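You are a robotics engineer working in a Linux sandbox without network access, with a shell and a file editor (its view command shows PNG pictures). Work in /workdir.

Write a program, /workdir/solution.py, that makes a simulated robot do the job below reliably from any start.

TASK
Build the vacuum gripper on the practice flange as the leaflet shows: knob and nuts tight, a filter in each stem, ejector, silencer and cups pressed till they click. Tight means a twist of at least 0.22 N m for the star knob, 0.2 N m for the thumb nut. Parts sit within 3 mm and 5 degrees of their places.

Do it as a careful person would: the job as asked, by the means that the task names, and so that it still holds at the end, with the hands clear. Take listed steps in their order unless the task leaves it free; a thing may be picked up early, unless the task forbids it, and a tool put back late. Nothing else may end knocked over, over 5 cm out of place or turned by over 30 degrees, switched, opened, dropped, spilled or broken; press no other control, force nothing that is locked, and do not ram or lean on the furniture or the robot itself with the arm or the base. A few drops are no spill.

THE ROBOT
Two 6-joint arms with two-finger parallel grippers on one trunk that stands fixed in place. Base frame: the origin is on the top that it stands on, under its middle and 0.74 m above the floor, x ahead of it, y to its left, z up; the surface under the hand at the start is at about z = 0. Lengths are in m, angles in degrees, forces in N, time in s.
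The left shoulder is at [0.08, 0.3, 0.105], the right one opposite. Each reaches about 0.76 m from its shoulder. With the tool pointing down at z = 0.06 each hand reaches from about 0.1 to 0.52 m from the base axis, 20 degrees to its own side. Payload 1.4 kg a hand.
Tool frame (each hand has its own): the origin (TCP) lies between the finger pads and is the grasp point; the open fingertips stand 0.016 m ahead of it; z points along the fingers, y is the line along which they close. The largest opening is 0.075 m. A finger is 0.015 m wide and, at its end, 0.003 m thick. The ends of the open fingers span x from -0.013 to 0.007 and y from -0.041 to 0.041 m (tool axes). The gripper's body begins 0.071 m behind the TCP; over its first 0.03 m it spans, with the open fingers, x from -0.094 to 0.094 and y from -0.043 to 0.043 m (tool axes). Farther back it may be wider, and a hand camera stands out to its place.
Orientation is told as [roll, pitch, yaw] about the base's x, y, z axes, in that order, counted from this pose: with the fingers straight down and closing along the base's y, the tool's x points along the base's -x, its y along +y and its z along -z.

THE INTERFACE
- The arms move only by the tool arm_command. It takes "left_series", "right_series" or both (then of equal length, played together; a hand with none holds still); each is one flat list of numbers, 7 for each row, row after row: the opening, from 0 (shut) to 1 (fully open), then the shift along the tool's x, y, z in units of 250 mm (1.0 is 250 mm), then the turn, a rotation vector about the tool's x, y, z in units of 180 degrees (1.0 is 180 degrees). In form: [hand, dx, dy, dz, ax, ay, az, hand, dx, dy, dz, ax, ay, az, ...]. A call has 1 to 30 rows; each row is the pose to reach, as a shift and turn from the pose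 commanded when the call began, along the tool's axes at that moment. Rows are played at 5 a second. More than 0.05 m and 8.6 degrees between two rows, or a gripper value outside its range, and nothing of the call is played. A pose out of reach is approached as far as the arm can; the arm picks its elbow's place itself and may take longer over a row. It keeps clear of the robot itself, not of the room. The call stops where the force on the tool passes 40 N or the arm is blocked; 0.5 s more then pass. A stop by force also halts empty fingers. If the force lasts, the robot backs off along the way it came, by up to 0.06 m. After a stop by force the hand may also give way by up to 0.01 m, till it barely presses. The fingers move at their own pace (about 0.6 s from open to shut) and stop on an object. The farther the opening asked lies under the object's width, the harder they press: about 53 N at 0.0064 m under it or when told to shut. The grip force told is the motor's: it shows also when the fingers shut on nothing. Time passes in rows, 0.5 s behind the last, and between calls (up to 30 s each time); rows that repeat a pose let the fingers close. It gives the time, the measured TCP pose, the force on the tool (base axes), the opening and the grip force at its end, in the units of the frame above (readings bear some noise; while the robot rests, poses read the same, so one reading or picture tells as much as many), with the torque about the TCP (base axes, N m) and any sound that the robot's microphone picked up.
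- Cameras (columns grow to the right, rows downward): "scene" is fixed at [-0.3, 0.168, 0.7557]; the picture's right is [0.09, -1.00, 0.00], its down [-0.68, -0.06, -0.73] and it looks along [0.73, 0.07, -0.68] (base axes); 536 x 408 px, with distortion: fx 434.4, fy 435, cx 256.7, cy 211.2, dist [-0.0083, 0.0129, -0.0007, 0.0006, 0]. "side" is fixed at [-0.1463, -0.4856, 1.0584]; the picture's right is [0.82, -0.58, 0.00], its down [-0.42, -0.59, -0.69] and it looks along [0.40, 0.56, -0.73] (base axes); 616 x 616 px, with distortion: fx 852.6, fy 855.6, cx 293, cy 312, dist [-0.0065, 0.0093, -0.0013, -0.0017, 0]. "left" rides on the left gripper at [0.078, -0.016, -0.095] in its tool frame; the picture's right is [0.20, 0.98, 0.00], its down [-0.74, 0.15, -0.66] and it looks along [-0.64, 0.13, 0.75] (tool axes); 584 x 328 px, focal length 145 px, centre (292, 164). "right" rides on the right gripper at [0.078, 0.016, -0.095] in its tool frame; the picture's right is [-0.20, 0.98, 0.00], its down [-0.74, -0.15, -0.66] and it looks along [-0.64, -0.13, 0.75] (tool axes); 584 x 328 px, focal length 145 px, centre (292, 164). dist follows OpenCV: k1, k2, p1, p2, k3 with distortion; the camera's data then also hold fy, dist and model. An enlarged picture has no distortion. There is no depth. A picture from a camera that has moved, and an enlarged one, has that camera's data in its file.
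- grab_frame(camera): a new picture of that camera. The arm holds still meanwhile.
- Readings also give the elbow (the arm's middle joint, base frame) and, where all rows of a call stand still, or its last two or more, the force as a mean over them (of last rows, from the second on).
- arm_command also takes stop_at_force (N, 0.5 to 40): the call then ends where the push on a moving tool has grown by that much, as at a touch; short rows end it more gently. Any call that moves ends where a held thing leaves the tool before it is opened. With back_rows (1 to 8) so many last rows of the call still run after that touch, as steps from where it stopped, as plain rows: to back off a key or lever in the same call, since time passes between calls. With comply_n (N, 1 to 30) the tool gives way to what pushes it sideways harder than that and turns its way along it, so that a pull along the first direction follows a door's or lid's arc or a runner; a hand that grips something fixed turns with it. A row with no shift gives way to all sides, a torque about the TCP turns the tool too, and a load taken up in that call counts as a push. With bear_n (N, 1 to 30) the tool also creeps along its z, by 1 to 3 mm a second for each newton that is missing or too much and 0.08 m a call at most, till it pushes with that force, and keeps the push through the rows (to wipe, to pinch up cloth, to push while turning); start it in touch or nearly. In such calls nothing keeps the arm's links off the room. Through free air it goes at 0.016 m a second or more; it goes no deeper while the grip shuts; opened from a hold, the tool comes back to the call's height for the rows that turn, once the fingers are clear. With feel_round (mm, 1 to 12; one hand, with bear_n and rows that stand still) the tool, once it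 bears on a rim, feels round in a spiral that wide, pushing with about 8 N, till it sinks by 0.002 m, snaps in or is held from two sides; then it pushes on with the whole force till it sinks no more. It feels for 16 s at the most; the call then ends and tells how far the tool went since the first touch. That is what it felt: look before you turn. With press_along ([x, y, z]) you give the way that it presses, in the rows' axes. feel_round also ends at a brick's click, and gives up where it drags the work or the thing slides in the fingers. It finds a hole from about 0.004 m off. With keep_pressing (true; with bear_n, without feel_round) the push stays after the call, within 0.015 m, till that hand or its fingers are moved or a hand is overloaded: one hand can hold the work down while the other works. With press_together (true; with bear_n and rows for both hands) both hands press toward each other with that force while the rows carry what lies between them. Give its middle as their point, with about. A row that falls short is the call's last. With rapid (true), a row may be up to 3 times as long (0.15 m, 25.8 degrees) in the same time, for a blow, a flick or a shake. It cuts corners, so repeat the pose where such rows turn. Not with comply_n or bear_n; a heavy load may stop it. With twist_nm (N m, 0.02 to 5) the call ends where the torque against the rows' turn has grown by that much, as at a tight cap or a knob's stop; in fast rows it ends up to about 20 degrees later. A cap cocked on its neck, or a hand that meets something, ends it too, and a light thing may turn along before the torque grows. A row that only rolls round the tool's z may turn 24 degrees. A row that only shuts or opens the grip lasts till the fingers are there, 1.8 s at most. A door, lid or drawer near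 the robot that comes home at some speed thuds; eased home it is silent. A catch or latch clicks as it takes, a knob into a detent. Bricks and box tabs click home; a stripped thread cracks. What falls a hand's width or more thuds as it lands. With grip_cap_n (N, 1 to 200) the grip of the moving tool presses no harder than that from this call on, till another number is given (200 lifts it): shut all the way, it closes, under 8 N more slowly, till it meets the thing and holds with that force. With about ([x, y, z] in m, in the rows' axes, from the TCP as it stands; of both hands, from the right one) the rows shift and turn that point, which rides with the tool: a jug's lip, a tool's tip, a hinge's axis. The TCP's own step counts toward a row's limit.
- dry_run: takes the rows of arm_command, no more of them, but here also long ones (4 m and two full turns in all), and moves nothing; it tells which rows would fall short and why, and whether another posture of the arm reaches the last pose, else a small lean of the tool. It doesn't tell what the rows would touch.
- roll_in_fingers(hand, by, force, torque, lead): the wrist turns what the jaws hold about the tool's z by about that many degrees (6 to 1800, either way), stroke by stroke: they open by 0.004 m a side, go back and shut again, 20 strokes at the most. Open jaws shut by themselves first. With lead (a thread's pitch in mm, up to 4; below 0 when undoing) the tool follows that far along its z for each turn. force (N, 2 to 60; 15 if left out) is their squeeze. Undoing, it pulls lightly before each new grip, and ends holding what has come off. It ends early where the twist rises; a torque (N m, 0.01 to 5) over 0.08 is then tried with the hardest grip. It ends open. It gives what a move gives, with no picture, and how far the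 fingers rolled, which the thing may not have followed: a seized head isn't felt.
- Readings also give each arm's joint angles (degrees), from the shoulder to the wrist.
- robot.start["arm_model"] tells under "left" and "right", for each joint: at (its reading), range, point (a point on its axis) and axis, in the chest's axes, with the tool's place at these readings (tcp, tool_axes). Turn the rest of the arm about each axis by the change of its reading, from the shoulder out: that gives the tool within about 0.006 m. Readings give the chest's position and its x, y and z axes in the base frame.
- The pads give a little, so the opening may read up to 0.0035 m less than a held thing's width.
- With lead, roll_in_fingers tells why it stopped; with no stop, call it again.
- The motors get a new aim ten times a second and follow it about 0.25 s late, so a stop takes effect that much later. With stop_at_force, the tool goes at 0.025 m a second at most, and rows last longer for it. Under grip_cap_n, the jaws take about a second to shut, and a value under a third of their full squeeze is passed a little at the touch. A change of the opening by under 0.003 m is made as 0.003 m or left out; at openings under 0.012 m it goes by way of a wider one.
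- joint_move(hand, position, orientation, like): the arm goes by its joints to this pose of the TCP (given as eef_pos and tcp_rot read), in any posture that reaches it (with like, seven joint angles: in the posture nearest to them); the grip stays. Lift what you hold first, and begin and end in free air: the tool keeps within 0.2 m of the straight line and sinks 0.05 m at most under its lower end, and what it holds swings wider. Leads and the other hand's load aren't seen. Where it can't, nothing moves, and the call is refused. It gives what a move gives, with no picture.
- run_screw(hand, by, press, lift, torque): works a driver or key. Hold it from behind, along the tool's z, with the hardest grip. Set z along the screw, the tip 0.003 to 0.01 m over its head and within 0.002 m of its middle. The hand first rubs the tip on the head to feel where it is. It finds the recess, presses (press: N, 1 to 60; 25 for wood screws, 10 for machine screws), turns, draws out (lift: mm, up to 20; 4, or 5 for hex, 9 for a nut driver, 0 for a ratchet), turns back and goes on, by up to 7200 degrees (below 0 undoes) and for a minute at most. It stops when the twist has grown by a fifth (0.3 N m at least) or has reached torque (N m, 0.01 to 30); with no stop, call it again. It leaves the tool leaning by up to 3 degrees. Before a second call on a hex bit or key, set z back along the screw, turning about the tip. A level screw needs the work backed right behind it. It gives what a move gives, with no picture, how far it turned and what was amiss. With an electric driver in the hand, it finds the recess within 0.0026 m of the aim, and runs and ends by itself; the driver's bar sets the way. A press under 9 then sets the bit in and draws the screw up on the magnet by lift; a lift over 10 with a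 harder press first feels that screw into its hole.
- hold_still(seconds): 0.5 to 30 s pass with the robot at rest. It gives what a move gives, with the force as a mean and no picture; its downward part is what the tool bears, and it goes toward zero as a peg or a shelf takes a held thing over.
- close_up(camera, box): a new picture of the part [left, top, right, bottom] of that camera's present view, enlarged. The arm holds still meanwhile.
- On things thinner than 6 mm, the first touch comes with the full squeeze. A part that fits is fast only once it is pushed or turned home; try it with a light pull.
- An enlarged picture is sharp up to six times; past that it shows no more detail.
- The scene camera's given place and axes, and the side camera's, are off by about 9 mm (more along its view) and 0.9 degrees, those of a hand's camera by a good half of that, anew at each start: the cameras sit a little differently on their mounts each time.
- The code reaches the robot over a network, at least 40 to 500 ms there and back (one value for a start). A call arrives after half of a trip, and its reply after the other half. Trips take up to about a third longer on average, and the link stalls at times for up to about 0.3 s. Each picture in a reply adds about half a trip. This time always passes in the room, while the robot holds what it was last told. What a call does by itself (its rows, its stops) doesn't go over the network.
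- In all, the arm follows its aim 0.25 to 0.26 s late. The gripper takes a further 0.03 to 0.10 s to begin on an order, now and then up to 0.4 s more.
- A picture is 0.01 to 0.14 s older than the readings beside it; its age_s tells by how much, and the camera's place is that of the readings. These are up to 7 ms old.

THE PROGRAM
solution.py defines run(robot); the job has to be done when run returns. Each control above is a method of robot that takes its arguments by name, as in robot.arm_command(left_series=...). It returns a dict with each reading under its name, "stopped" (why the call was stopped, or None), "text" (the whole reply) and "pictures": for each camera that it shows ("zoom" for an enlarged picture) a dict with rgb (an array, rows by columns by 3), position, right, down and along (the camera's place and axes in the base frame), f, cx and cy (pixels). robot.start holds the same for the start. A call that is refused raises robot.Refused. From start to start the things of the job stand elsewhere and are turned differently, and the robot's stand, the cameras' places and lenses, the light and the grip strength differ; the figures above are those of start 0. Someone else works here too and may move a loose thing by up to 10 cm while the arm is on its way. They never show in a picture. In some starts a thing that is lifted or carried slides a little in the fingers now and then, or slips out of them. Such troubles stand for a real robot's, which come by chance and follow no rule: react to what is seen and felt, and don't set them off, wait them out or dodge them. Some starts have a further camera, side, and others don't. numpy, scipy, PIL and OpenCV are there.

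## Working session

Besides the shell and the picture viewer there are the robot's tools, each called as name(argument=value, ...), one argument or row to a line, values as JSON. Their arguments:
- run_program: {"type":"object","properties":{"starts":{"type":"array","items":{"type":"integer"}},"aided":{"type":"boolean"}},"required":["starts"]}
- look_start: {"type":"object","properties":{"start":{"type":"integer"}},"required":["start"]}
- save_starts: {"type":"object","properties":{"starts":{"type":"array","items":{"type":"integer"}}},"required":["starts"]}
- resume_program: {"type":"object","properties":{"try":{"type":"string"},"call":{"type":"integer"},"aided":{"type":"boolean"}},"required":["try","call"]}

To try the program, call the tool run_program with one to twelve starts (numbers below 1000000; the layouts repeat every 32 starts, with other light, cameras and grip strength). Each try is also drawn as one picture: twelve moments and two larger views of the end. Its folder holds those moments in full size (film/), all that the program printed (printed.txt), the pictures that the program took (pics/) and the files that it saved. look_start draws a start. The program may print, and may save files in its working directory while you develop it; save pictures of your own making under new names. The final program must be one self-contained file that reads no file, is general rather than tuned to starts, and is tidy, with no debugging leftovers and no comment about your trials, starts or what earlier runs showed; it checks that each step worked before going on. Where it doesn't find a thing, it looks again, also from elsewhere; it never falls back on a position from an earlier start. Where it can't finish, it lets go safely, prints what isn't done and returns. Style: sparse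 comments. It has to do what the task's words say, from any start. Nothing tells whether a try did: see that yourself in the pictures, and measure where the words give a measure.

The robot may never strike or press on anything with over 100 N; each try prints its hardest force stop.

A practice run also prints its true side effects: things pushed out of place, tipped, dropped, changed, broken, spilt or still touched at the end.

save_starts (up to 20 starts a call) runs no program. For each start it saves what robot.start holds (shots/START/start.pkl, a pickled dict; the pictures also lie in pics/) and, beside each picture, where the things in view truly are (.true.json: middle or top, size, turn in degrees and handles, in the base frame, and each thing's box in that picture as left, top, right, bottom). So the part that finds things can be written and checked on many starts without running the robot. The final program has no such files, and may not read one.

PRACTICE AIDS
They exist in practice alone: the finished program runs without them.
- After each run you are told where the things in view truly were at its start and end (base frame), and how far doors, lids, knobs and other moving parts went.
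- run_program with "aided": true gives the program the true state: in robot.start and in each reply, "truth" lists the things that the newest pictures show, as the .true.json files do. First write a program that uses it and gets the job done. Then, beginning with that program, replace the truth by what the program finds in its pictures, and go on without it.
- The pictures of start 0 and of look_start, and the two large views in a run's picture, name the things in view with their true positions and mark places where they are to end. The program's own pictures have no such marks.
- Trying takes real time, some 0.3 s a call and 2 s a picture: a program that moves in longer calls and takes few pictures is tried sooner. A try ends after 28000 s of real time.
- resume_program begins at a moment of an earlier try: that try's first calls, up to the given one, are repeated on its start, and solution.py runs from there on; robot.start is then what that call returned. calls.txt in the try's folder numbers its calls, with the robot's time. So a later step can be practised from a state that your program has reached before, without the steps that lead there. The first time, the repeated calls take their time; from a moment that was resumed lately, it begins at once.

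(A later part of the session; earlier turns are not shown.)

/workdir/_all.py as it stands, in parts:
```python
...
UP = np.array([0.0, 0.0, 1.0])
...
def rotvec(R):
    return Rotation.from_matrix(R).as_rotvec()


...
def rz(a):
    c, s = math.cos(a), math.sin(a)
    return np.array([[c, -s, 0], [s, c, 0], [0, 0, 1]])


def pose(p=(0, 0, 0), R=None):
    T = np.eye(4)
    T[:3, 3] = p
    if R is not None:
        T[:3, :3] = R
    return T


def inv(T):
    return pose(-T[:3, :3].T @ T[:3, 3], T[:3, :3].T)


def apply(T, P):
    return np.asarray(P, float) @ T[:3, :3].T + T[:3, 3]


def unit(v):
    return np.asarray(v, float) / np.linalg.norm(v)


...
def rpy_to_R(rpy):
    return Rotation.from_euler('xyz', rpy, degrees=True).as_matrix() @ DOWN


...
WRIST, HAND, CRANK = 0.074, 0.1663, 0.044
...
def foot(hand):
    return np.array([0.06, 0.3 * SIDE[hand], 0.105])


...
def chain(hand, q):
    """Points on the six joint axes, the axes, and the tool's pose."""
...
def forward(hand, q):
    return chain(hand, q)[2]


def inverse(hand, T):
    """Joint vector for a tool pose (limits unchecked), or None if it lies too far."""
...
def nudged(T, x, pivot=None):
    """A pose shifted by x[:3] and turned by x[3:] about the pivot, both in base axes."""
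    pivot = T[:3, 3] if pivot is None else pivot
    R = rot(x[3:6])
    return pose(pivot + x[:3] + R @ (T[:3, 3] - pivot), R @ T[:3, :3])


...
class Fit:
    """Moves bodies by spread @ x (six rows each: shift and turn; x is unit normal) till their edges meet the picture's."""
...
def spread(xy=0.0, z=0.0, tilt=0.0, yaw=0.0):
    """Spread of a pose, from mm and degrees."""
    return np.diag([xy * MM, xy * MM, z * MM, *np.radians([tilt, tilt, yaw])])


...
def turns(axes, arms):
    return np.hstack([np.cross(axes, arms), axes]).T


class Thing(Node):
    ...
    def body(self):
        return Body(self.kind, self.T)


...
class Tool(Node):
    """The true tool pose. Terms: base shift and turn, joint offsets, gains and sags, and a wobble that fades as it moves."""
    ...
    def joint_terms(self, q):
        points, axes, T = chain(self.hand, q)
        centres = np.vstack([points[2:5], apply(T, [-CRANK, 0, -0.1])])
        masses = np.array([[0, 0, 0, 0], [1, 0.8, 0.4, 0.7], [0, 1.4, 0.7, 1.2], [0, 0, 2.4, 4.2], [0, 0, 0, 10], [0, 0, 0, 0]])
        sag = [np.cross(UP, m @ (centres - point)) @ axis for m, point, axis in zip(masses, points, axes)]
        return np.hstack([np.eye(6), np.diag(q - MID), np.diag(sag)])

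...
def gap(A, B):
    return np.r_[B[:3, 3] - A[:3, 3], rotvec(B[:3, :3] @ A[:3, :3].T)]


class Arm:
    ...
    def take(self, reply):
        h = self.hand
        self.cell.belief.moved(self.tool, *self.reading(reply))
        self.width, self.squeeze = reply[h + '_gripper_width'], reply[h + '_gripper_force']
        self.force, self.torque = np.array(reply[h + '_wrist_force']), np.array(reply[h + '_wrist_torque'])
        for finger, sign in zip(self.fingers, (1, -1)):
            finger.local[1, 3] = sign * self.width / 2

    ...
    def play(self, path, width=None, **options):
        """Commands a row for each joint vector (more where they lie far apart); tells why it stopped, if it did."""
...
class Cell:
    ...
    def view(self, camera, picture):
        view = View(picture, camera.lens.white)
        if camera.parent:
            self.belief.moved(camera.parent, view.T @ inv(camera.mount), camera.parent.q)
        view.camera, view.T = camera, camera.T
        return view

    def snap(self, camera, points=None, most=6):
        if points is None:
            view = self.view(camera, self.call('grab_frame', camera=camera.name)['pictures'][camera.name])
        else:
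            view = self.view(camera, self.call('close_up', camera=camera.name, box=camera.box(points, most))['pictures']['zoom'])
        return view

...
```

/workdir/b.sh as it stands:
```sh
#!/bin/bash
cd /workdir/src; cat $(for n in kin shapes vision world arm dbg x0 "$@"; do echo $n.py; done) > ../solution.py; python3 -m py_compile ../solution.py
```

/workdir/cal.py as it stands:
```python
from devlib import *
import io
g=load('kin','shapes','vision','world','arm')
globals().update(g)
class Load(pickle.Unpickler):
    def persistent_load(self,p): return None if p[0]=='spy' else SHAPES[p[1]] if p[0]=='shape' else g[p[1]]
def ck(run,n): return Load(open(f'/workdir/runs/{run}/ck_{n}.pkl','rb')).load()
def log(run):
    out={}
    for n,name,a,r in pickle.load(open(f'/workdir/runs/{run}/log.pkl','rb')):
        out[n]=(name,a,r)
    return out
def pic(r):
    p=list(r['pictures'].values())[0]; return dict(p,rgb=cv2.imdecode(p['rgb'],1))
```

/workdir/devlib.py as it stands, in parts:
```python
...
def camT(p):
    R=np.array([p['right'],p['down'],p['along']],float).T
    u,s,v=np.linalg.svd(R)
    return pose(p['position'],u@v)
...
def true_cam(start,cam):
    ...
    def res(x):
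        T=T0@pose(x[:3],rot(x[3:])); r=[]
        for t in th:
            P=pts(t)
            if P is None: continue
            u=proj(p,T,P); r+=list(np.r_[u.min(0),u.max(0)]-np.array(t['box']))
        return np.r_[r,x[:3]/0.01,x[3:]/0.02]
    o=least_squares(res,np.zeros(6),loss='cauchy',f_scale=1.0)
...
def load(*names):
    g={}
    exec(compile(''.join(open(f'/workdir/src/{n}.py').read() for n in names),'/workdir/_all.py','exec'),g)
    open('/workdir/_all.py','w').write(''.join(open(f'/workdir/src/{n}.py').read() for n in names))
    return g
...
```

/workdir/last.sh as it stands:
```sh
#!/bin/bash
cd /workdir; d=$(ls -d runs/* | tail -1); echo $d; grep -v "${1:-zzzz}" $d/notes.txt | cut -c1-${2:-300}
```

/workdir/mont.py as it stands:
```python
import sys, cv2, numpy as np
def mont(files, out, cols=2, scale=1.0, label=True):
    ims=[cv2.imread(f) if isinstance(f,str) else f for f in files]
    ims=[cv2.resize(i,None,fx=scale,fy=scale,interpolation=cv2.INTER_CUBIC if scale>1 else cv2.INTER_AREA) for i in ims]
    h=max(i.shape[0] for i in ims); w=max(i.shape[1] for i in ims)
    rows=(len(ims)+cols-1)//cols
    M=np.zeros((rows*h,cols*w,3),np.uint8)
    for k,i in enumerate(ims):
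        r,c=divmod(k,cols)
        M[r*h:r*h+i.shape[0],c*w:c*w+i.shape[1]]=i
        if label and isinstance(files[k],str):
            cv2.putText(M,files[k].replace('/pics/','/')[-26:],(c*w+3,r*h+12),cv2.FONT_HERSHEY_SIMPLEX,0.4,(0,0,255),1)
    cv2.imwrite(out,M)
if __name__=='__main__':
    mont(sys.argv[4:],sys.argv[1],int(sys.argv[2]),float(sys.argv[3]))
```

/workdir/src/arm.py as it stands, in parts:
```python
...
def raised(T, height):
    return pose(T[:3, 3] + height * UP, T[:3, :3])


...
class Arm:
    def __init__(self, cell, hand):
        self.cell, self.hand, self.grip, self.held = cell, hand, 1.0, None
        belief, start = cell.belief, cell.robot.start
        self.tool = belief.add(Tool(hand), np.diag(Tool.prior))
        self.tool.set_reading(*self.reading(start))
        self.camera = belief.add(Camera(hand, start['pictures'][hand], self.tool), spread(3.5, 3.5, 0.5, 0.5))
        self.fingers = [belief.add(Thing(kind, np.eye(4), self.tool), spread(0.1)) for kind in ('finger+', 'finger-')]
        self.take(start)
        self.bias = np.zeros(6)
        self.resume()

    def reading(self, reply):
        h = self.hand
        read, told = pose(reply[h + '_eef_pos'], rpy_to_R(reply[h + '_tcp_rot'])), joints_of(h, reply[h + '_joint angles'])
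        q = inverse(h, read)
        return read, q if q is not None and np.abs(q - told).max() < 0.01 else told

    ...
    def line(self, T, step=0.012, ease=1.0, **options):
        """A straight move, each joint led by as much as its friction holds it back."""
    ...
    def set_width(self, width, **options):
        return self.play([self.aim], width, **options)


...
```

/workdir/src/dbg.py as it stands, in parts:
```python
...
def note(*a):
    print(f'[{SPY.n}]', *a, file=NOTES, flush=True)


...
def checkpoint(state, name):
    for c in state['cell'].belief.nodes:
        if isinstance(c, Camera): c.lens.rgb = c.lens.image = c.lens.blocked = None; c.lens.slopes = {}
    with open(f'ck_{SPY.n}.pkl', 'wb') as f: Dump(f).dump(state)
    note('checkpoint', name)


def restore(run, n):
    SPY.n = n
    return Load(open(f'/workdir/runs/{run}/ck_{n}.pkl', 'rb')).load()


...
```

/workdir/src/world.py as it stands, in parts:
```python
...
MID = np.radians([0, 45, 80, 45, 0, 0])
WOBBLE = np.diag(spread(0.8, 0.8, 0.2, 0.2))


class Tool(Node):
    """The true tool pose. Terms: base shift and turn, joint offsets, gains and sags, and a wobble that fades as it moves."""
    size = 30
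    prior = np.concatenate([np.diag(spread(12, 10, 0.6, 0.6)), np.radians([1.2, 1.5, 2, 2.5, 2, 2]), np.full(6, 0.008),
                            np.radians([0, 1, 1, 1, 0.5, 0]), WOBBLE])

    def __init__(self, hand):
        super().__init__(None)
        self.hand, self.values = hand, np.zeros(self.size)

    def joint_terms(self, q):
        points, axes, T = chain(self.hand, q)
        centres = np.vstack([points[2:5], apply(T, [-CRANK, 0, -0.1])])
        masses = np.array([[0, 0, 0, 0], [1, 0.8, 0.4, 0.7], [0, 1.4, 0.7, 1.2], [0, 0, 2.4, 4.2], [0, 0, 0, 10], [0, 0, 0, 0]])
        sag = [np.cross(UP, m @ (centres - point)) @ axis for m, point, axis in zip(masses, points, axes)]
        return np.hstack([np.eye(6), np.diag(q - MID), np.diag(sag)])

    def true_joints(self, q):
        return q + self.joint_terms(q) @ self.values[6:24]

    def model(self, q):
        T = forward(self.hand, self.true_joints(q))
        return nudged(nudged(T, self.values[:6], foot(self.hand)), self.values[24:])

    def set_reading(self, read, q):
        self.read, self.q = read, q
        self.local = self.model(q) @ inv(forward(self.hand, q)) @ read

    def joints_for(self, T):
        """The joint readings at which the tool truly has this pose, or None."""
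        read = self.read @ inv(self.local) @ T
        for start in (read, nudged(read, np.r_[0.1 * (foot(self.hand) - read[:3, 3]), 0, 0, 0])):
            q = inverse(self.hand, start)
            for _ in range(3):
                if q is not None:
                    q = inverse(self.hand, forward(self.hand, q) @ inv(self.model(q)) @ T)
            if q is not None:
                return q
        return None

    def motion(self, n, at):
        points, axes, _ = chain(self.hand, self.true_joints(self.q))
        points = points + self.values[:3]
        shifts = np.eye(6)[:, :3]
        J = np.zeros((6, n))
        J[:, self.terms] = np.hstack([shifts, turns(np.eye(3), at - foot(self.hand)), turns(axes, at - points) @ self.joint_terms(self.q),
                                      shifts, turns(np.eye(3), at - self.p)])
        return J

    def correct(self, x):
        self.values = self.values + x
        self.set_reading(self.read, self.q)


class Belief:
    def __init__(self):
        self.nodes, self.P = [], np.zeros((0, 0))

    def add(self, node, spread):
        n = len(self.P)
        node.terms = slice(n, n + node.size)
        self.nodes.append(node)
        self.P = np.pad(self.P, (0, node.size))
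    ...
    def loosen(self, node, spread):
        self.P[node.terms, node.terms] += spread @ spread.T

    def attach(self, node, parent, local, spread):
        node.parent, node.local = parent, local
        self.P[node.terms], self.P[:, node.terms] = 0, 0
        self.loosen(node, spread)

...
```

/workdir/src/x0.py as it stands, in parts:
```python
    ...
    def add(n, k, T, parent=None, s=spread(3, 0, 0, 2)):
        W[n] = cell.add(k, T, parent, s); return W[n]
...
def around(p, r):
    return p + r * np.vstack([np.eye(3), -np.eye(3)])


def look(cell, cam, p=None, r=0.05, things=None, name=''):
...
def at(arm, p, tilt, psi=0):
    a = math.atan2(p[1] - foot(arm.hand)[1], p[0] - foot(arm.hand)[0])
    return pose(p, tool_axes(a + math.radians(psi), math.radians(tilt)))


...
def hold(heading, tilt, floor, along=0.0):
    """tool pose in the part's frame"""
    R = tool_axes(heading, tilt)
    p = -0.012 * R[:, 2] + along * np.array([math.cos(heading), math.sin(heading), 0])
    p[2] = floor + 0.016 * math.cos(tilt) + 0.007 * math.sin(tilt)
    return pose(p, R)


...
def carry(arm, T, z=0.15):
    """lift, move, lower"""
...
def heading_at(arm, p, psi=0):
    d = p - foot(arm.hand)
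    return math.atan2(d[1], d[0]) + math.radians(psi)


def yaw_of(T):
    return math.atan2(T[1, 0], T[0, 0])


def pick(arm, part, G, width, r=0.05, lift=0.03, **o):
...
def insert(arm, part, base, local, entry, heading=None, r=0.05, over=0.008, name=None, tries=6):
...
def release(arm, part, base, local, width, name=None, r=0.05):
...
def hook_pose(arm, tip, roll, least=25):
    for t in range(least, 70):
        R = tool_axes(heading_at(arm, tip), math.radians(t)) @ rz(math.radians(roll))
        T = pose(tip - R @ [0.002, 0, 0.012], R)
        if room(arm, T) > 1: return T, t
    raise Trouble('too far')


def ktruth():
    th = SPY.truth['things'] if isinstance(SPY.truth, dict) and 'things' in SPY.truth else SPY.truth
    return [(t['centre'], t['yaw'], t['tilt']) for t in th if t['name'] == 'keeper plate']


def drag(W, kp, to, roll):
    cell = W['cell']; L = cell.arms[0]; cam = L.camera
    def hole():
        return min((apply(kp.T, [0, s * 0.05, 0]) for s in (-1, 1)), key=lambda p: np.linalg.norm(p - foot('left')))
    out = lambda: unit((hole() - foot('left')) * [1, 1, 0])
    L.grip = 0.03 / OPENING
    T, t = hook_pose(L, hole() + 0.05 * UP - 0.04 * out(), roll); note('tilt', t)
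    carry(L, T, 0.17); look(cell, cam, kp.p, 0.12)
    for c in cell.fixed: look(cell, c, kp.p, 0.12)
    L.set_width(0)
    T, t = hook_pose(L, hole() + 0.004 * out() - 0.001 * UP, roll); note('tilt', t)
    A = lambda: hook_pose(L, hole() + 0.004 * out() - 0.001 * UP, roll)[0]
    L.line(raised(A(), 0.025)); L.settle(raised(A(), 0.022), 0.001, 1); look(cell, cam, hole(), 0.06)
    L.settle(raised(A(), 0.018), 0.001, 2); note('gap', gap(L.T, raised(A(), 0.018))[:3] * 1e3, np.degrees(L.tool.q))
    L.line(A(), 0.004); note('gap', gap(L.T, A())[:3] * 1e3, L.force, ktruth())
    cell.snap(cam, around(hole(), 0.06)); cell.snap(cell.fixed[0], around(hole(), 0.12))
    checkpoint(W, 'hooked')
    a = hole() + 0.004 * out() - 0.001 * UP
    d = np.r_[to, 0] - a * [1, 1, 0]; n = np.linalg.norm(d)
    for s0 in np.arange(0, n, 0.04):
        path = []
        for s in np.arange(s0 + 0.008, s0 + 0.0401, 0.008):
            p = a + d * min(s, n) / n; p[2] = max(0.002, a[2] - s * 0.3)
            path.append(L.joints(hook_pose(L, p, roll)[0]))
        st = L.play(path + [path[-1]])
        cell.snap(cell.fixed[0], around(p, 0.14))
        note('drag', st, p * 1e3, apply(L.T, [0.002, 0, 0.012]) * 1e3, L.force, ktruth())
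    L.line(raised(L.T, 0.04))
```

View /workdir/v/a.png

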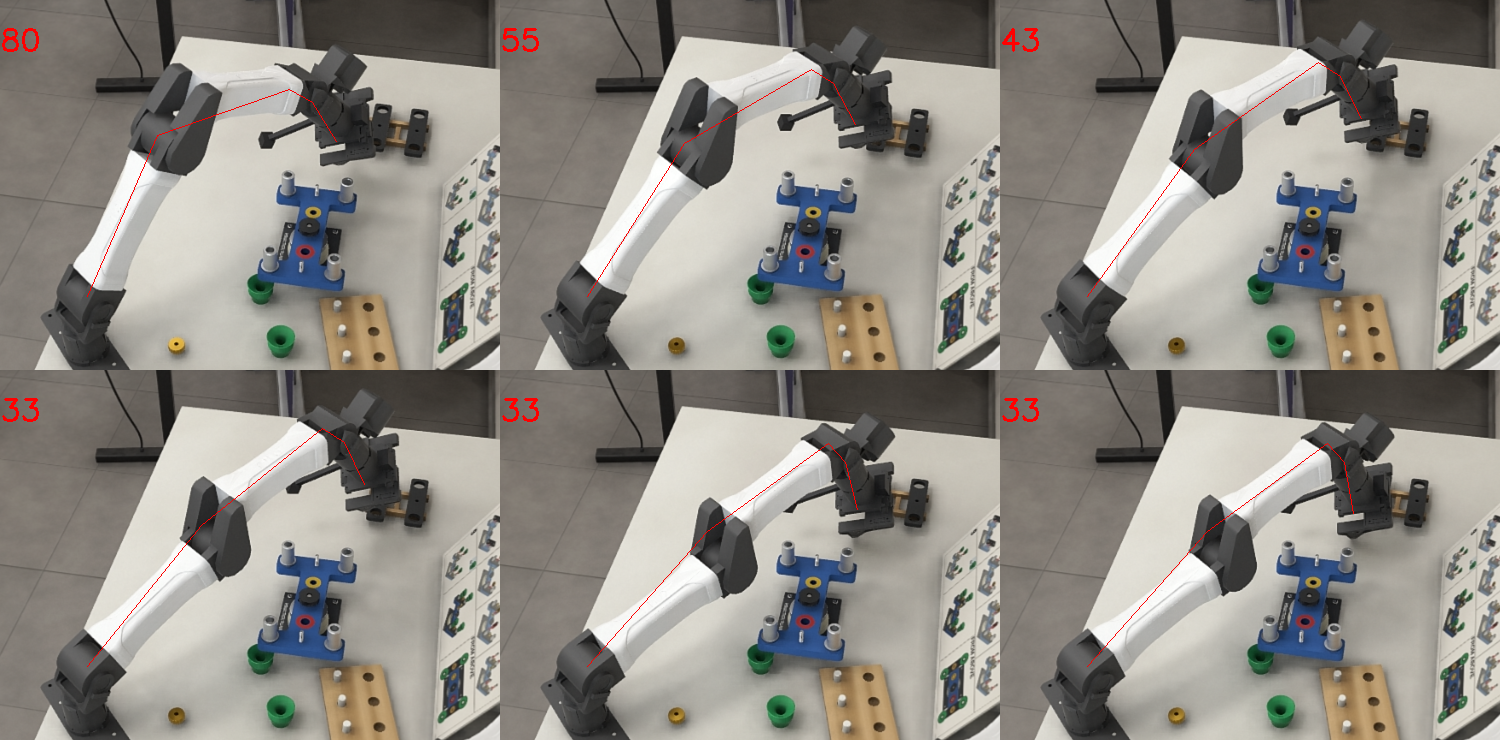

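```bash
cd /workdir && cat > src/e2.py <<'E'


def main(robot):
    W = restore('023_start0', 229); cell = W['cell']; L = cell.arms[0]; cam = L.camera
    L.grip = 1
    carry(L, at(L, (0.4, 0.35, 0.2), 20), 0.2)
    rng = np.random.default_rng(1); qs = []
    fr = W['frame']
    while len(qs) < 60:
        q = np.radians(rng.uniform([-50, -30, 42, -30, -40, -110], [45, 70, 150, 80, 40, 110]))
        T = forward('left', q); C = T @ cam.mount
        c = apply(inv(C), fr.p)
        pts = apply(T, [[0, 0, 0.016], [0.078, -0.016, -0.095], [-0.094, 0, -0.06]])
        if pts[:, 2].min() < 0.15 or T[2, 3] > 0.3 or T[2, 2] > -0.4 or T[1, 3] < 0.05 or T[0, 3] < 0.2 or (T[0, 3] - T[1, 3] > 0.36): continue
        if not 0.1 < c[2] < 0.3 or abs(c[0] / c[2]) > 1.0 or not -0.7 < c[1] / c[2] < 0.3: continue
        qs.append(q)
    while qs:
        k = int(np.argmin([np.abs(q - L.aim).sum() for q in qs])); q = qs.pop(k)
        s = L.play([q] * 4)
        note(s, np.degrees(L.tool.q))
        cell.snap(cam, around(fr.p, 0.11))
E
./b.sh e2
```

```text
(no output)
```

resume_program(
  try="023_start0",
  call=229,
)

```text
start 0: the program ran to its end; ended at 698 s after 122 calls; force stops 0; side effects: none; picture: runs/026_start0/film.png
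truly, at the start (base frame, m): gripper frame middle [0.612, 0.511, 0.02], turned -167.0 degrees; cup stem middle [0.458, 0.109, 0.029], turned -120.0 degrees; filter middle [0.414, 0.134, 0.016], turned -120.0 degrees; cup stem middle [0.434, 0.067, 0.029], turned -120.0 degrees; filter middle [0.39, 0.092, 0.016], turned -120.0 degrees; cup stem middle [0.41, 0.026, 0.029], turned -120.0 degrees; filter middle [0.367, 0.05, 0.016], turned -120.0 degrees; cup stem middle [0.386, -0.016, 0.029], turned -120.0 degrees; filter middle [0.343, 0.009, 0.016], turned -120.0 degrees; keeper plate middle [0.754, 0.437, 0.016], turned -47.0 degrees; keeper plate middle [0.803, 0.384, 0.016], turned -47.0 degrees; star knob middle [0.214, 0.264, 0.008], turned -124.0 degrees; suction cup middle [0.334, 0.231, 0.018], turned -146.0 degrees; suction cup middle [0.301, 0.128, 0.018], turned -155.0 degrees; suction cup middle [0.226, 0.064, 0.018], turned -155.0 degrees; suction cup middle [0.169, -0.046, 0.018], turned -143.0 degrees
truly, at the end (base frame, m): gripper frame middle [0.451, 0.26, 0.062], turned -135.0 degrees; cup stem middle [0.478, 0.357, 0.073], turned -86.0 degrees; filter middle [0.414, 0.134, 0.016], turned -120.0 degrees; cup stem middle [0.548, 0.286, 0.073], turned -89.0 degrees; filter middle [0.39, 0.092, 0.016], turned -120.0 degrees; cup stem middle [0.426, 0.163, 0.073], turned -102.0 degrees; filter middle [0.367, 0.05, 0.016], turned -120.0 degrees; cup stem middle [0.355, 0.234, 0.073], turned -88.0 degrees; filter middle [0.343, 0.009, 0.016], turned -120.0 degrees; keeper plate middle [0.754, 0.437, 0.016], turned -47.0 degrees; keeper plate middle [0.803, 0.384, 0.016], turned -47.0 degrees; star knob middle [0.451, 0.26, 0.066], turned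 -148.0 degrees; suction cup middle [0.334, 0.231, 0.018], turned -146.0 degrees; suction cup middle [0.301, 0.128, 0.018], turned -155.0 degrees; suction cup middle [0.226, 0.064, 0.018], turned -155.0 degrees; suction cup middle [0.169, -0.046, 0.018], turned -143.0 degrees
calls 351 real 81
```

```bash
cd /workdir && ./last.sh "None" 260; cat > t.py <<'E'
from cal import *
np.set_printoptions(precision=1,suppress=True)
W=ck('023_start0',229); cell=W['cell']; L=cell.arms[0]; data=[]
print('base',L.tool.values[:3]*1e3,np.degrees(L.tool.values[3:6]),'frame',W['frame'].p*1e3)
for run,names in (('026_start0',['frame','flange','stem0','stem1','stem2','stem3']),('025_start0',['k1','k2'])):
  lg=log(run)
  for n in sorted(lg):
    name,a,r=lg[n]
    if 'left_eef_pos' in r:
        for arm in cell.arms: arm.take(r)
    elif a['camera']=='left':
        v=cell.view(L.camera,pic(r))
        ks=[W[k] for k in names]
        bodies=[k.body() for k in ks]
        piv=L.T[:3,3]; s=np.r_[[0.006]*3,[0.02]*3]
        for rep in range(3):
            S=np.vstack([np.hstack([np.eye(6)[:,:3],turns(np.eye(3),b.T[:3,3]-piv)])*s for b in bodies])
            f=Fit(v,bodies,S,L.bodies()+[W['knob'].body()],wide=rep<2)
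        D=bodies[0].T@inv(ks[0].T)
        E=gap(L.T,inv(D)@L.T)
        data.append((L.tool.q.copy(),L.tool.read.copy(),inv(D)@v.T,f.cov*np.outer(s,s),f.support[0],run))
        print(n,np.degrees(L.tool.q),f.support[0].round(2),'err',E[:3]*1e3,np.degrees(E[3:]))
pickle.dump((data,L.camera.mount,L.camera.local),open('cal0.pkl','wb'))
E
python3 t.py | awk 'NR%2==1'
```

```text
runs/026_start0
base [18.4  2.1 -5.2] [-0.1 -1.2 -0.4] frame [452.3 260.5  41.4]
234 [ 31.  -14.8  97.5  72.  -11.8 -10. ] 0.87 err [-0.6 -3.3  0.6] [ 0.3 -0.4  0.4]
238 [  5.4 -16.  112.8  46.6  -3.9   5.4] 0.89 err [-0.3 -1.   0.4] [ 0.1 -0.3  0.4]
242 [ 13.5 -14.2 108.5  43.    8.2 -34.9] 0.87 err [-1.1 -1.8  1. ] [ 0.3 -0.4  0.1]
246 [-23.4 -29.8 112.1  49.1  26.  -47.8] 0.9 err [-0.2  0.8 -1. ] [ 0.  -0.3 -0. ]
250 [-21.9  -2.5  97.9  65.   -0.6 -61.9] 0.9 err [-0.4 -0.3  0.1] [-0.2 -0.4 -0. ]
254 [-16.5   1.9  87.8  76.7  12.3 -70.5] 0.93 err [-0.6 -0.6  0.3] [-0.2 -0.5 -0. ]
258 [ -19.8   15.3   81.    51.6   22.2 -105.6] 0.97 err [1.8 3.  0.9] [-0.2 -0.2 -0.1]
262 [-11.5  23.9  75.2  62.2  29.  -83.8] 0.88 err [0.2 1.4 1.8] [-0.3 -0.4 -0.3]
266 [-25.2  33.1  50.8  73.7  22.4 -82.8] 0.98 err [ 1.8  3.4 -0.5] [-0.3 -0.1 -0. ]
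270 [ -22.4  -20.4  121.3   42.     8.2 -102.7] 0.91 err [ 1.2 -0.2 -0.6] [-0.2 -0.3 -0.3]
274 [  2.6   2.4 107.8  24.  -13.9 -89.4] 0.88 err [ 1.2 -0.2  0.4] [ 0.1 -0.2 -0. ]
278 [  9.9   1.1  96.9  43.8 -12.3 -48.9] 0.85 err [-1.  -1.5  2. ] [ 0.3 -0.5  0.4]
282 [ 14.9  19.5  78.2  66.  -34.9  -4. ] 0.94 err [ 1.2 -3.   2.4] [ 0.2 -0.2  0.1]
286 [ -0.1   4.4  83.6  65.9 -39.   11.8] 0.95 err [-0.  -2.4  2.4] [-0.1 -0.3 -0.1]
290 [-23.6   7.1  80.1  64.2   6.6  24. ] 0.89 err [-0.5  0.3  1.4] [-0.2 -0.2  0. ]
294 [-22.1  17.2  69.3  72.9 -14.1  13.5] 0.92 err [-1.2 -1.2  2.4] [-0.2 -0.3 -0.1]
298 [ 42.7  -9.9 108.9  66.7 -35.3  15.8] 0.9 err [ 1.3 -4.3  1.8] [ 0.2 -0.4  0.5]
302 [  3.1 -22.9 127.5  25.6 -37.9  25.4] 0.89 err [ 0.  -1.5  1. ] [ 0.1 -0.2  0.2]
306 [ -1.1 -15.4 132.   11.5 -36.8  60.4] 0.84 err [-0.  -2.9  2. ] [ 0.1 -0.  -0.2]
310 [-35.  -20.1 122.7  30.3  28.9  69.2] 0.85 err [1.3 0.2 0.6] [-0.2  0.4 -0.1]
314 [-20.1 -11.   94.3  49.8  33.8 101.6] 0.9 err [ 0.8 -0.8  1.6] [-0.2  0.1 -0.3]
318 [ -7.6   2.3  93.9  57.5  15.1 101.9] 0.91 err [ 1.3 -2.3  1. ] [-0.1 -0.2 -0.2]
322 [ -0.8 -18.  108.5  55.6   8.8  91.5] 0.92 err [ 0.9 -1.8  0.9] [-0.2 -0.2 -0.1]
326 [-0.2 14.7 73.9 69.8 -8.2 87.6] 0.89 err [ 1.5 -0.3  1.6] [ 0.  -0.3  0.2]
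330 [ -4.3   2.8 105.6  23.4 -13.4  41. ] 0.88 err [ 0.8 -2.7  1.6] [0.3 0.  0. ]
334 [-6.  -2.4 93.6 69.2 32.4 19.7] 0.9 err [-0.4 -1.4 -0.1] [-0.  -0.3  0.1]
338 [ -7.7 -21.8 105.5  59.9  20.1 -26.4] 0.91 err [-0.9  0.5 -0.5] [-0.  -0.5  0.2]
342 [ -6.3 -14.7 106.2  80.6 -25.1 -85.3] 0.9 err [-0.3 -1.  -0.3] [-0.2 -0.7  0.3]
346 [-14.6 -21.5 127.9  11.7  29.2 -81.6] 0.88 err [0.  1.  0.4] [ 0.6 -0.3  0.2]
351 [ 40.1  -6.6  96.3  60.5 -17.9 108. ] 0.91 err [ 0.9 -1.9  3.6] [ 0.1 -0.5  0.3]
237 [  7.8  42.5  64.4  27.8  -0.3 -49.6] 0.83 err [-1.4  1.9  0.7] [-0.1  0.1  0.2]
245 [  7.8  50.2  49.9  35.   -0.2 -49.8] 0.85 err [-2.8  1.7 -0.3] [-0.1  0.2  0.2]
253 [  7.8  55.1  39.6  40.2  -0.3 -49.6] 0.85 err [-5.2  1.2 -1.5] [-0.1  0.1  0.2]
261 [  7.8  60.   30.5  44.6  -0.2 -49.5] 0.84 err [-13.1   0.5  -4.4] [-0.1  0.1  0.1]
269 [  7.8  62.8  32.7  47.8   0.  -49.5] 0.69 err [-11.   -0.9   0. ] [ 0.  -0.8 -0.1]
277 [  8.1  53.   42.5  38.    0.2 -49.2] 0.85 err [-3.8  1.1 -0.6] [-0.1  0.   0.2]
```

```bash
cd /workdir && cat > t.py <<'E'
from cal import *
from scipy.optimize import least_squares
np.set_printoptions(precision=2,suppress=True)
data,mount,local=pickle.load(open(sys.argv[1],'rb'))
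data=[d for d in data if d[4]>0.72 and d[0][2]>math.radians(29)]
tool=Tool('left')
pre=[]
for q,read,C,cov,s,run in data:
    pts,ax,T=chain('left',q); J=turns(ax,T[:3,3]-pts)
    pre.append((q,read,C,J,tool.joint_terms(q),np.linalg.inv(np.linalg.cholesky(cov+np.diag([1e-4]*3+[1e-3]*3)**2))))
def res(x,mode,raw=False):
    r=[]
    for q,read,C,J,B,Wt in pre:
        d=B@(x[12:30]*mask)
        c=np.zeros(6); 
        if 'b' in mode: c[:3]+=x[30:33]
        if 'p' in mode: c[:3]+=rz(q[0])@x[34:37]
        if 'k' in mode: c[:3]-=x[33]*(J@d)[:3]
        if 't' in mode: c[:3]+=read[:3,:3]@x[37:40]
        if 'r' in mode: c[3:]+=x[41:44]
        lam=x[40] if 'l' in mode else 0
        d=d+J.T@np.linalg.solve(J@J.T+lam**2*np.eye(6),c)
        T=forward('left',q+d)@inv(forward('left',q))@read
        if 'w' in mode: T=nudged(T,x[:6],foot('left'))
        else: T=nudged(T,x[:6]*[.1,.1,.1,.1,.1,.1],foot('left'))
        M=nudged(mount,x[6:12])
        e=gap(T,C@inv(M)); r.append(e if raw else Wt@e)
    return np.array(r) if raw else np.r_[np.ravel(r),x/sig]
sig=np.r_[[0.012]*3,[0.01]*3,[0.004]*3,[0.01]*3,[0.04]*6,[0.01]*6,[0.02]*6,[0.02]*3,1,[0.02]*6,0.02,[0.02]*3]
for mode,m in [('w',1),('b',1),('p',1),('k',1),('t',1),('bk',1),('bl',1),('br',1),('bptkl',1),('b',0),('k',0)]:
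    mask=np.r_[np.ones(6),np.full(6,m),np.ones(6)]
    x0=np.zeros(44); x0[40]=0.005; x0[33]=0.5; x0[15]=0.05
    o=least_squares(res,x0,args=(mode,),x_scale=sig,loss='soft_l1',f_scale=3); x=o.x
    e=res(x,mode,True)
    print(mode,m,'cost %.0f'%o.cost,'rms',e[:,:3].std(0)*1e3,np.degrees(e[:,3:].std(0)))
    print('    world',x[:3]*1e3,np.degrees(x[3:6]),'off',np.degrees(x[12:18]),'gain',x[18:24]*100*m,'sag',np.degrees(x[24:30]),'\n    b',x[30:33]*1e3,'k %.2f'%x[33],'p',x[34:37]*1e3,'t',x[37:40]*1e3,'lam %.3f'%x[40],'r',np.degrees(x[41:44]))
E
time python3 t.py cal0.pkl
```

```text
w 1 cost 1367 rms [2.76 0.9  1.05] [0.17 0.16 0.17]
    world [ 21.53   1.65 -11.3 ] [-0.1 -1.3 -0. ] off [-0.05  8.75 -5.22  6.27 -0.06 -0.24] gain [-0.54  9.36 -0.15 -0.55 -0.53  0.07] sag [-0.   -7.15  4.96 -0.78  0.4   0.  ] 
    b [0. 0. 0.] k 0.00 p [0. 0. 0.] t [0. 0. 0.] lam 0.000 r [0. 0. 0.]
b 1 cost 801 rms [0.63 0.88 0.54] [0.17 0.15 0.14]
    world [-4.96  8.85 11.32] [ -0.18 -15.7   -0.  ] off [ 0.05  0.27  0.3   4.85 -0.11 -0.09] gain [-0.12 -0.04  0.02 -0.07 -0.32  0.07] sag [ 0.    0.58  0.42  0.34  0.48 -0.  ] 
    b [23.43  0.34 -7.89] k 0.00 p [0. 0. 0.] t [0. 0. 0.] lam 0.000 r [0. 0. 0.]
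p 1 cost 1202 rms [1.5  0.86 0.91] [0.17 0.16 0.17]
    world [ 221.25   14.96 -445.25] [ -1.13 -11.29  -0.01] off [ 0.01  0.07 -0.83  4.6  -0.05 -0.24] gain [-0.5   0.47  0.59  0.55 -0.57  0.05] sag [-0.    0.65  1.64  0.61  0.3  -0.  ] 
    b [ 0.  0. -0.] k 0.00 p [ 3.76 -0.48 38.83] t [0. 0. 0.] lam 0.000 r [0. 0. 0.]
k 1 cost 1309 rms [2.19 0.88 1.17] [0.17 0.18 0.15]
    world [225.45  14.9  -67.6 ] [ -0.68 -10.78   0.75] off [-0.09  8.4  -1.53  5.6  -0.04  1.12] gain [-0.23  8.51 -0.12 -1.07 -0.03  0.1 ] sag [ 0.   -6.89  0.99 -0.1   0.87  0.  ] 
    b [0. 0. 0.] k -0.23 p [0. 0. 0.] t [0. 0. 0.] lam 0.000 r [0. 0. 0.]
t 1 cost 1050 rms [0.68 0.98 0.62] [0.21 0.16 0.17]
    world [218.21  15.83 -77.83] [ -0.38 -12.62  -0.  ] off [ 0.01  0.24 -1.06  4.91 -0.07  0.02] gain [-0.26 -0.   -0.23  0.07 -0.88  0.09] sag [-0.    0.35  1.87  0.13 -0.62  0.  ] 
    b [-0. -0.  0.] k 0.00 p [ 0.  0. -0.] t [-4.73  4.61 32.  ] lam 0.000 r [0. 0. 0.]
bk 1 cost 775 rms [0.6  0.87 0.56] [0.17 0.15 0.14]
    world [-5.92  6.56  2.41] [ -0.15 -15.65   0.24] off [ 0.02  1.11  0.99  4.83 -0.09 -0.1 ] gain [-0.04  0.7   0.02 -0.33 -0.16  0.08] sag [-0.   -0.15 -0.47  0.44  0.65 -0.  ] 
    b [23.94  0.54 -6.04] k -0.06 p [0. 0. 0.] t [0. 0. 0.] lam 0.000 r [0. 0. 0.]
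bl 1 cost 789 rms [0.57 0.87 0.51] [0.17 0.15 0.14]
    world [-11.27   7.29   2.12] [ -0.06 -15.83  -0.  ] off [ 0.05 -0.07  0.81  4.65 -0.11 -0.09] gain [-0.05 -0.29  0.13  0.07 -0.32  0.07] sag [0.   0.87 0.06 0.53 0.51 0.  ] 
    b [24.43  0.45 -6.34] k 0.00 p [0. 0. 0.] t [0. 0. 0.] lam 0.011 r [0. 0. 0.]
br 1 cost 736 rms [0.6  0.86 0.59] [0.16 0.16 0.14]
    world [-7.43 11.74 -1.44] [ -0.24 -10.07  -0.  ] off [ 0.01  1.22  0.89  5.2  -0.11 -0.13] gain [-0.02  1.16  0.05 -0.39 -0.21  0.07] sag [-0.   -0.58 -0.51  0.45  0.65  0.  ] 
    b [23.45  0.22 -5.16] k -0.00 p [-0.  0. -0.] t [-0. -0.  0.] lam -0.000 r [-0.02 -0.49  0.12]
bptkl 1 cost 760 rms [0.55 0.86 0.53] [0.16 0.16 0.14]
    world [-4.74 16.58 -1.08] [ -0.38 -15.58   0.08] off [ 0.06  0.58  1.46  4.62 -0.09 -0.04] gain [-0.03  0.27  0.12 -0.18 -0.18  0.07] sag [ 0.    0.29 -0.74  0.57  0.66  0.  ] 
    b [23.95 -0.29 -2.49] k -0.06 p [ 0.18 -0.42 -2.49] t [-1.15  0.45 -0.14] lam 0.011 r [0. 0. 0.]
b 0 cost 810 rms [0.64 0.89 0.54] [0.17 0.16 0.13]
    world [-2.73  9.9  15.13] [ -0.14 -15.52  -0.  ] off [ 0.04  0.24  0.38  4.8  -0.1  -0.08] gain [-0.  0.  0.  0.  0.  0.] sag [-0.    0.56  0.44  0.36  0.73 -0.  ] 
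    b [23.61  0.27 -8.22] k 0.00 p [0. 0. 0.] t [0. 0. 0.] lam 0.000 r [0. 0. 0.]
k 0 cost 1694 rms [2.34 0.88 1.07] [0.19 0.18 0.14]
    world [234.11  13.81 -17.91] [-0.6  -9.98  0.39] off [-0.05  0.41  2.94  3.89 -0.04  2.77] gain [0. 0. 0. 0. 0. 0.] sag [ 0.    0.32 -2.45  1.5   0.76  0.  ] 
    b [0. 0. 0.] k -0.21 p [0. 0. 0.] t [0. 0. 0.] lam 0.000 r [0. 0. 0.]
real	1m48.647s
user	2m9.303s
sys	0m0.052s
```

```bash
cd /workdir && cat > t.py <<'E'
from devlib import *
np.set_printoptions(precision=1,suppress=True)
for s in range(32):
    st=pickle.load(open(f'shots/{s}/start.pkl','rb')); out=''
    for h in ('left','right'):
        th=[t for t in json.load(open(f'shots/{s}/pics/000_{h}.true.json'))['things'] if 'box' in t and t['name']!='gripper frame']
        if len(th)<4: out+=' '*62; continue
        import devlib
        T,x,m=true_cam(s,h); T0=camT(st['pictures'][h]); read=pose(st[h+'_eef_pos'],rpy_to_R(st[h+'_tcp_rot']))
        Tt=T@inv(T0)@read
        out+='%s n%2d res %.1f dp %-20s dr %-18s'%(h[0],len(th),m,(Tt[:3,3]-read[:3,3])*1e3,np.degrees(rotvec(Tt[:3,:3]@read[:3,:3].T)))
    print('%2d'%s,out)
E
sed -i 's#x\[:3\]/0.01,x\[3:\]/0.02#x[:3]/0.01,x[3:]/0.05#' devlib.py; python3 t.py
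```

```text
 0 l n10 res 0.7 dp [ 2.8 -0.4 -2.4]     dr [ 0.2  4.6 -0.3]  r n10 res 0.6 dp [ 0.1 -3.9 -8. ]     dr [ 0.8 -0.4  2.6]  
 1 l n11 res 0.6 dp [ 4.2 -5.  -6.5]     dr [ 0.9 -3.3  1.2]  r n 7 res 0.6 dp [ 4.6  2.8 -8.3]     dr [-0.  -1.1 -2.4]  
 2 l n11 res 0.5 dp [-0.3  2.4 -4.5]     dr [-1.4 -2.1  1.5]  r n 5 res 0.6 dp [15.5 15.6  6.3]     dr [-1.5 -1.8  0.3]  
 3                                                               r n 8 res 0.6 dp [ 7.8  2.  -0.6]     dr [0.8 1.7 2.3]     
 4 l n 7 res 0.6 dp [ 5.1 -2.2 -4.7]     dr [ 0.1 -3.8  2. ]  r n 7 res 0.7 dp [ 3.3 -8.6 -9.5]     dr [ 1.8  4.  -0.9]  
 5                                                               r n 9 res 0.4 dp [ 2.  -0.9  4.4]     dr [-2.   0.2  3.1]  
 6                                                               r n 8 res 0.6 dp [ 4.3 15.5 -3.6]     dr [4.2 2.8 0.3]     
 7 l n12 res 0.5 dp [-6.4  3.6  6.1]     dr [-0.7  0.1  0.5]  r n10 res 0.4 dp [-12.2   4.6   1.8]  dr [ 2.5 -5.8 -1.4]  
 8 l n10 res 0.6 dp [ 2.5  5.4 -1.3]     dr [ 2.3  2.3 -0.8]  r n11 res 0.6 dp [-4.3 11.3  6.2]     dr [ 1.6 -2.  -1.9]  
 9 l n 9 res 0.3 dp [0.9 0.5 3.7]        dr [-1.4  3.   1. ]  r n10 res 0.6 dp [ 2.8 -4.5 -9.7]     dr [-1.1 -0.4  0.5]  
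10 l n10 res 0.6 dp [ 0.1 -3.4 12.8]     dr [ 1.  -3.5 -0.6]  r n10 res 0.4 dp [-1.9 -0.3 -2.3]     dr [0.2 2.4 5. ]     
11 l n10 res 0.7 dp [-3.7 -3.6 10.4]     dr [-3.5  0.7 -0. ]  r n 9 res 0.4 dp [-9.9  1.4 -2.8]     dr [ 0.4 -1.2  2.6]  
12 l n 9 res 0.5 dp [  9.7   2.2 -10.2]  dr [-0.5  2.1  1.6]  r n 7 res 0.9 dp [ 3.  -5.3 -7.2]     dr [ 4.2  2.  -1.6]  
13 l n 9 res 0.4 dp [ 1.9 -3.5  5.2]     dr [1.2 0.9 1.1]     r n 9 res 0.5 dp [-2.8  3.1 -3.6]     dr [-0.8  1.9 -0.4]  
14 l n10 res 0.4 dp [-6.7 -1.1  3.9]     dr [-1.6  0.6 -1. ]  r n10 res 0.3 dp [-5.3 -0.2 -2.6]     dr [-0.1  0.1  1. ]  
15 l n12 res 0.6 dp [ 3.1 -6.5 -0.9]     dr [ 0.8  2.1 -1. ]  r n10 res 0.5 dp [-3.4 -1.2 -7.6]     dr [-1.1  4.8  2.9]  
16 l n 8 res 0.4 dp [-3.7  4.6  3.8]     dr [-0.2  0.4 -0.9]  r n 8 res 0.7 dp [ -4.4  -3.3 -12.5]  dr [ 1.5  0.6 -2.5]  
17 l n11 res 0.7 dp [ 2.6 -6.9  0.3]     dr [1.6 3.3 1.3]     r n10 res 0.5 dp [-2.4  1.8 -6.2]     dr [ 0.3 -2.9  5.9]  
18 l n10 res 0.5 dp [-0.5 -1.8 -1.6]     dr [-0.6 -0.9  1.6]  r n10 res 0.5 dp [-7.3  4.6  5.3]     dr [-0.4  0.9  1.3]  
19 l n 8 res 0.7 dp [ 2.8 -3.7 -0.2]     dr [-0.8 -0.9  1.8]  r n 9 res 0.4 dp [ 2.4  4.  -1.4]     dr [0.6 0.2 2.9]     
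20 l n 9 res 0.8 dp [ 1.4 -4.3  9.1]     dr [ 1.9 -2.2 -5.1]  r n 9 res 0.4 dp [ 2.2 -1.4  0.4]     dr [-0.7  0.  -1.6]  
21 l n12 res 0.5 dp [ 2.2 -2.4 -5.6]     dr [ 0.6 -0.1 -1.2]  r n 6 res 0.5 dp [ 0.4 -0.6 -4.3]     dr [-0.6 -0.6 -0.3]  
22 l n 7 res 0.8 dp [ 1.7  0.  -9.6]     dr [-2.   4.8  1.8]  r n10 res 0.4 dp [ 2.4  1.3 -2.5]     dr [-0.1 -0.9 -2.4]  
23 l n11 res 0.6 dp [-3.7  6.3  2.1]     dr [ 0.4  1.  -0.6]  r n10 res 0.5 dp [10.   0.2 -8.4]     dr [ 2.  -2.2 -1.4]  
24 l n 8 res 0.4 dp [ 2.9 -0.1 -8.8]     dr [-1.2 -2.2  0.1]  r n11 res 0.7 dp [2.  2.3 1.4]        dr [-0.7 -0.8  0.1]  
25 l n 8 res 0.7 dp [-2.3 -3.   1.1]     dr [-0.2  1.6  1.6]  r n 9 res 0.6 dp [-1.5  3.4  1.5]     dr [3.4 2.3 0. ]     
26 l n11 res 0.5 dp [ 2.2  4.5 -0.8]     dr [ 1.3  0.6 -0.7]  r n10 res 0.6 dp [-1.7  0.1 -4. ]     dr [-0.3 -1.  -2.6]  
27 l n 9 res 0.7 dp [-6.1 -2.5  5.9]     dr [1.8 2.9 1.1]     r n 5 res 0.3 dp [-0.6 -2.1  1. ]     dr [ 1.   0.5 -0.7]  
28 l n11 res 0.5 dp [ 2.5 -4.6  0.8]     dr [ 1.4 -2.5  1.3]  r n 8 res 0.8 dp [  0.2  -7.  -13.7]  dr [2.5 1.7 0.9]     
29 l n 9 res 0.6 dp [-4.3  4.2 -1.3]     dr [-0.6  0.2 -2.8]  r n10 res 0.5 dp [-2.8 -5.  -5. ]     dr [-0.8  1.3  5.3]  
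30 l n 9 res 0.6 dp [-5.8  2.5 -3.8]     dr [ 1.3 -5.9 -1.5]  r n 8 res 0.5 dp [-4.8 -3.2  6.3]     dr [-2.4  2.7  0.8]  
31 l n 8 res 0.4 dp [ 4.7  3.6 -0.6]     dr [ 0.8  0.4 -0.1]  r n 8 res 0.5 dp [-2.6 -3.1  0.2]     dr [0.2 0.9 0.9]     
```

```bash
cd /workdir && python3 - <<'E'
s=open('src/world.py').read()
a=s.index("class Tool(Node):"); b=s.index("class Belief:")
new='''class Tool(Node):
    """The true tool pose. Terms: a shift that the joints make up, the base's lean, the joints' offsets,
    gains and sags, and a wobble that fades as the arm moves."""
    size = 30
    prior = np.concatenate([np.diag(spread(3.5, 3.5, 0.8, 0.6)), np.radians([1.0, 1.0, 1.2, 2.5, 1.8, 2]), np.full(6, 0.004),
                            np.radians([0, 0.7, 0.7, 0.7, 0.5, 0]), WOBBLE])

    def __init__(self, hand, read, q):
        super().__init__(None)
        self.hand, self.values = hand, np.zeros(self.size)
        self.set_reading(read, q)

    def first_spread(self):
        """Whatever the joints' errors, the tool starts within millimetres of its reading."""
        S = np.diag(self.prior)
        S[:3, 3:24] -= self.own_motion(self.p)[:3, 3:24] * self.prior[3:24]
        return S

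    def joint_terms(self, q):
        points, axes, T = chain(self.hand, q)
        J = turns(axes, T[:3, 3] - points)
        shift = np.linalg.solve(J.T @ J + 0.011 ** 2 * np.eye(6), J.T[:, :3])
        arms = MASSES @ np.vstack([points[2:5], apply(T, [-CRANK, 0, -0.1])]) - MASSES.sum(1)[:, None] * points
        sag = arms[:, 0] * axes[:, 1] - arms[:, 1] * axes[:, 0]
        return np.hstack([shift, np.zeros((6, 3)), np.eye(6), np.diag(q - MID), np.diag(sag)])

    def true_joints(self, q):
        return q + self.joint_terms(q) @ self.values[:24]

    def model(self, q):
        T = forward(self.hand, self.true_joints(q))
        return nudged(nudged(T, np.r_[0, 0, 0, self.values[3:6]], foot(self.hand)), self.values[24:])

    def set_reading(self, read, q):
        self.read, self.q = read, q
        self.local = self.model(q) @ inv(forward(self.hand, q)) @ read

    def joints_for(self, T):
        """The joint readings at which the tool truly has this pose, or None."""
        goal = inverse(self.hand, nudged(nudged(T, -self.values[24:]), np.r_[0, 0, 0, -self.values[3:6]], foot(self.hand)))
        if goal is None or goal[2] < STRAIGHTEST:
            return None
        q = goal + max(0, 0.8 - goal[2]) * np.array([0, -0.5, 1, -0.5, 0, 0])
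        for _ in range(12):
            miss = goal - self.true_joints(q)
            q = q + miss
            if np.abs(miss).max() < 3e-4:
                return q
        return None

    def own_motion(self, at):
        points, axes, _ = chain(self.hand, self.true_joints(self.q))
        J = turns(axes, at - points) @ self.joint_terms(self.q)
        J[:, 3:6] = turns(np.eye(3), at - foot(self.hand))
        return np.hstack([J, np.eye(6)[:, :3], turns(np.eye(3), at - self.p)])

    def motion(self, n, at):
        J = np.zeros((6, n))
        J[:, self.terms] = self.own_motion(at)
        return J

    def correct(self, x):
        self.values = self.values + x
        self.set_reading(self.read, self.q)


'''
s=s[:a]+new+s[b:]
s=s.replace("WOBBLE = np.diag(spread(0.8, 0.8, 0.2, 0.2))","STRAIGHTEST = math.radians(30)\nMASSES = np.array([[0, 0, 0, 0], [1, 0.8, 0.4, 0.7], [0, 1.4, 0.7, 1.2], [0, 0, 2.4, 4.2], [0, 0, 0, 10], [0, 0, 0, 0]])\nWOBBLE = np.diag(spread(0.9, 0.8, 0.2, 0.2))")
open('src/world.py','w').write(s)
s=open('src/arm.py').read()
s=s.replace("""        self.tool = belief.add(Tool(hand), np.diag(Tool.prior))
        self.tool.set_reading(*self.reading(start))
""","""        self.tool = Tool(hand, *self.reading(start))
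        belief.add(self.tool, self.tool.first_spread())
""")
open('src/arm.py','w').write(s)
s=open('src/x0.py').read()
a=s.index("    a = hole() + 0.004 * out() - 0.001 * UP\n    d = np.r_")
s=s[:a]+'''    a = hole() + 0.004 * out() - 0.001 * UP
    d = np.r_[to, 0] - a * [1, 1, 0]; n = np.linalg.norm(d); dip = 0
    for s in np.arange(0.02, n + 0.0199, 0.02):
        p = a + d * min(s, n) / n; p[2] = max(0.0005, a[2] - s * 0.35)
        st = L.line(hook_pose(L, p - dip * UP, roll, t - int(s * 100))[0], 0.007)
        tip = apply(L.T, [0.002, 0, 0.012]); dip = np.clip(dip + 0.6 * (tip[2] - p[2]), 0, 0.006)
        if s % 0.06 < 0.021: cell.snap(cell.fixed[0], around(p, 0.14))
        note('drag', st, p * 1e3, tip * 1e3, L.force, ktruth())
    L.line(raised(L.T, 0.04))
    u = unit(d)
    cell.belief.attach(kp, None, pose(p * [1, 1, 0] - 0.058 * u, rz(math.atan2(u[1], u[0]) + math.pi / 2)), spread(8, 0, 0, 12))
'''+s[s.index("    L.line(raised(L.T, 0.04))\n",a)+len("    L.line(raised(L.T, 0.04))\n"):]
open('src/x0.py','w').write(s)
E
cat > src/e2.py <<'E'


def main(robot):
    W = restore('023_start0', 229); cell = W['cell']; L = cell.arms[0]; cam = L.camera
    fr = W['frame']
    cell.belief.loosen(L.tool, 0.3 * L.tool.first_spread())
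    for name, s in (('k2', -1), ('k1', 1)):
        kp = W['k1'] if s < 0 else W['k2']
        drag(W, kp, (0.47, 0.52), 60)
        checkpoint(W, 'dragged')
        carry(L, at(L, kp.p * [0.85, 0.93, 0] + 0.1 * UP, 20)); L.set_width(0.06); look(cell, cam, kp.p, 0.12, [kp]); look(cell, cam, kp.p, 0.12, [kp])
        h = yaw_of(kp.T) + math.pi / 2; way = math.pi / 2
        if math.cos(h - heading_at(L, kp.p)) < 0: way = -way
        pick(L, kp, hold(way, math.radians(24), 0.001), 0.05, 0.075)
        checkpoint(W, 'keeper held')
        local = pose([s * 0.087, 0, 0.020], rz(0 if way > 0 else math.pi))
        insert(L, kp, fr, local, 0.036, None, 0.08, 0.004, 'keeper plate')
        release(L, kp, fr, local, 0.046, 'keeper plate', 0.07)
        checkpoint(W, 'keeper on')
E
./b.sh e2
```

```text
(no output)
```

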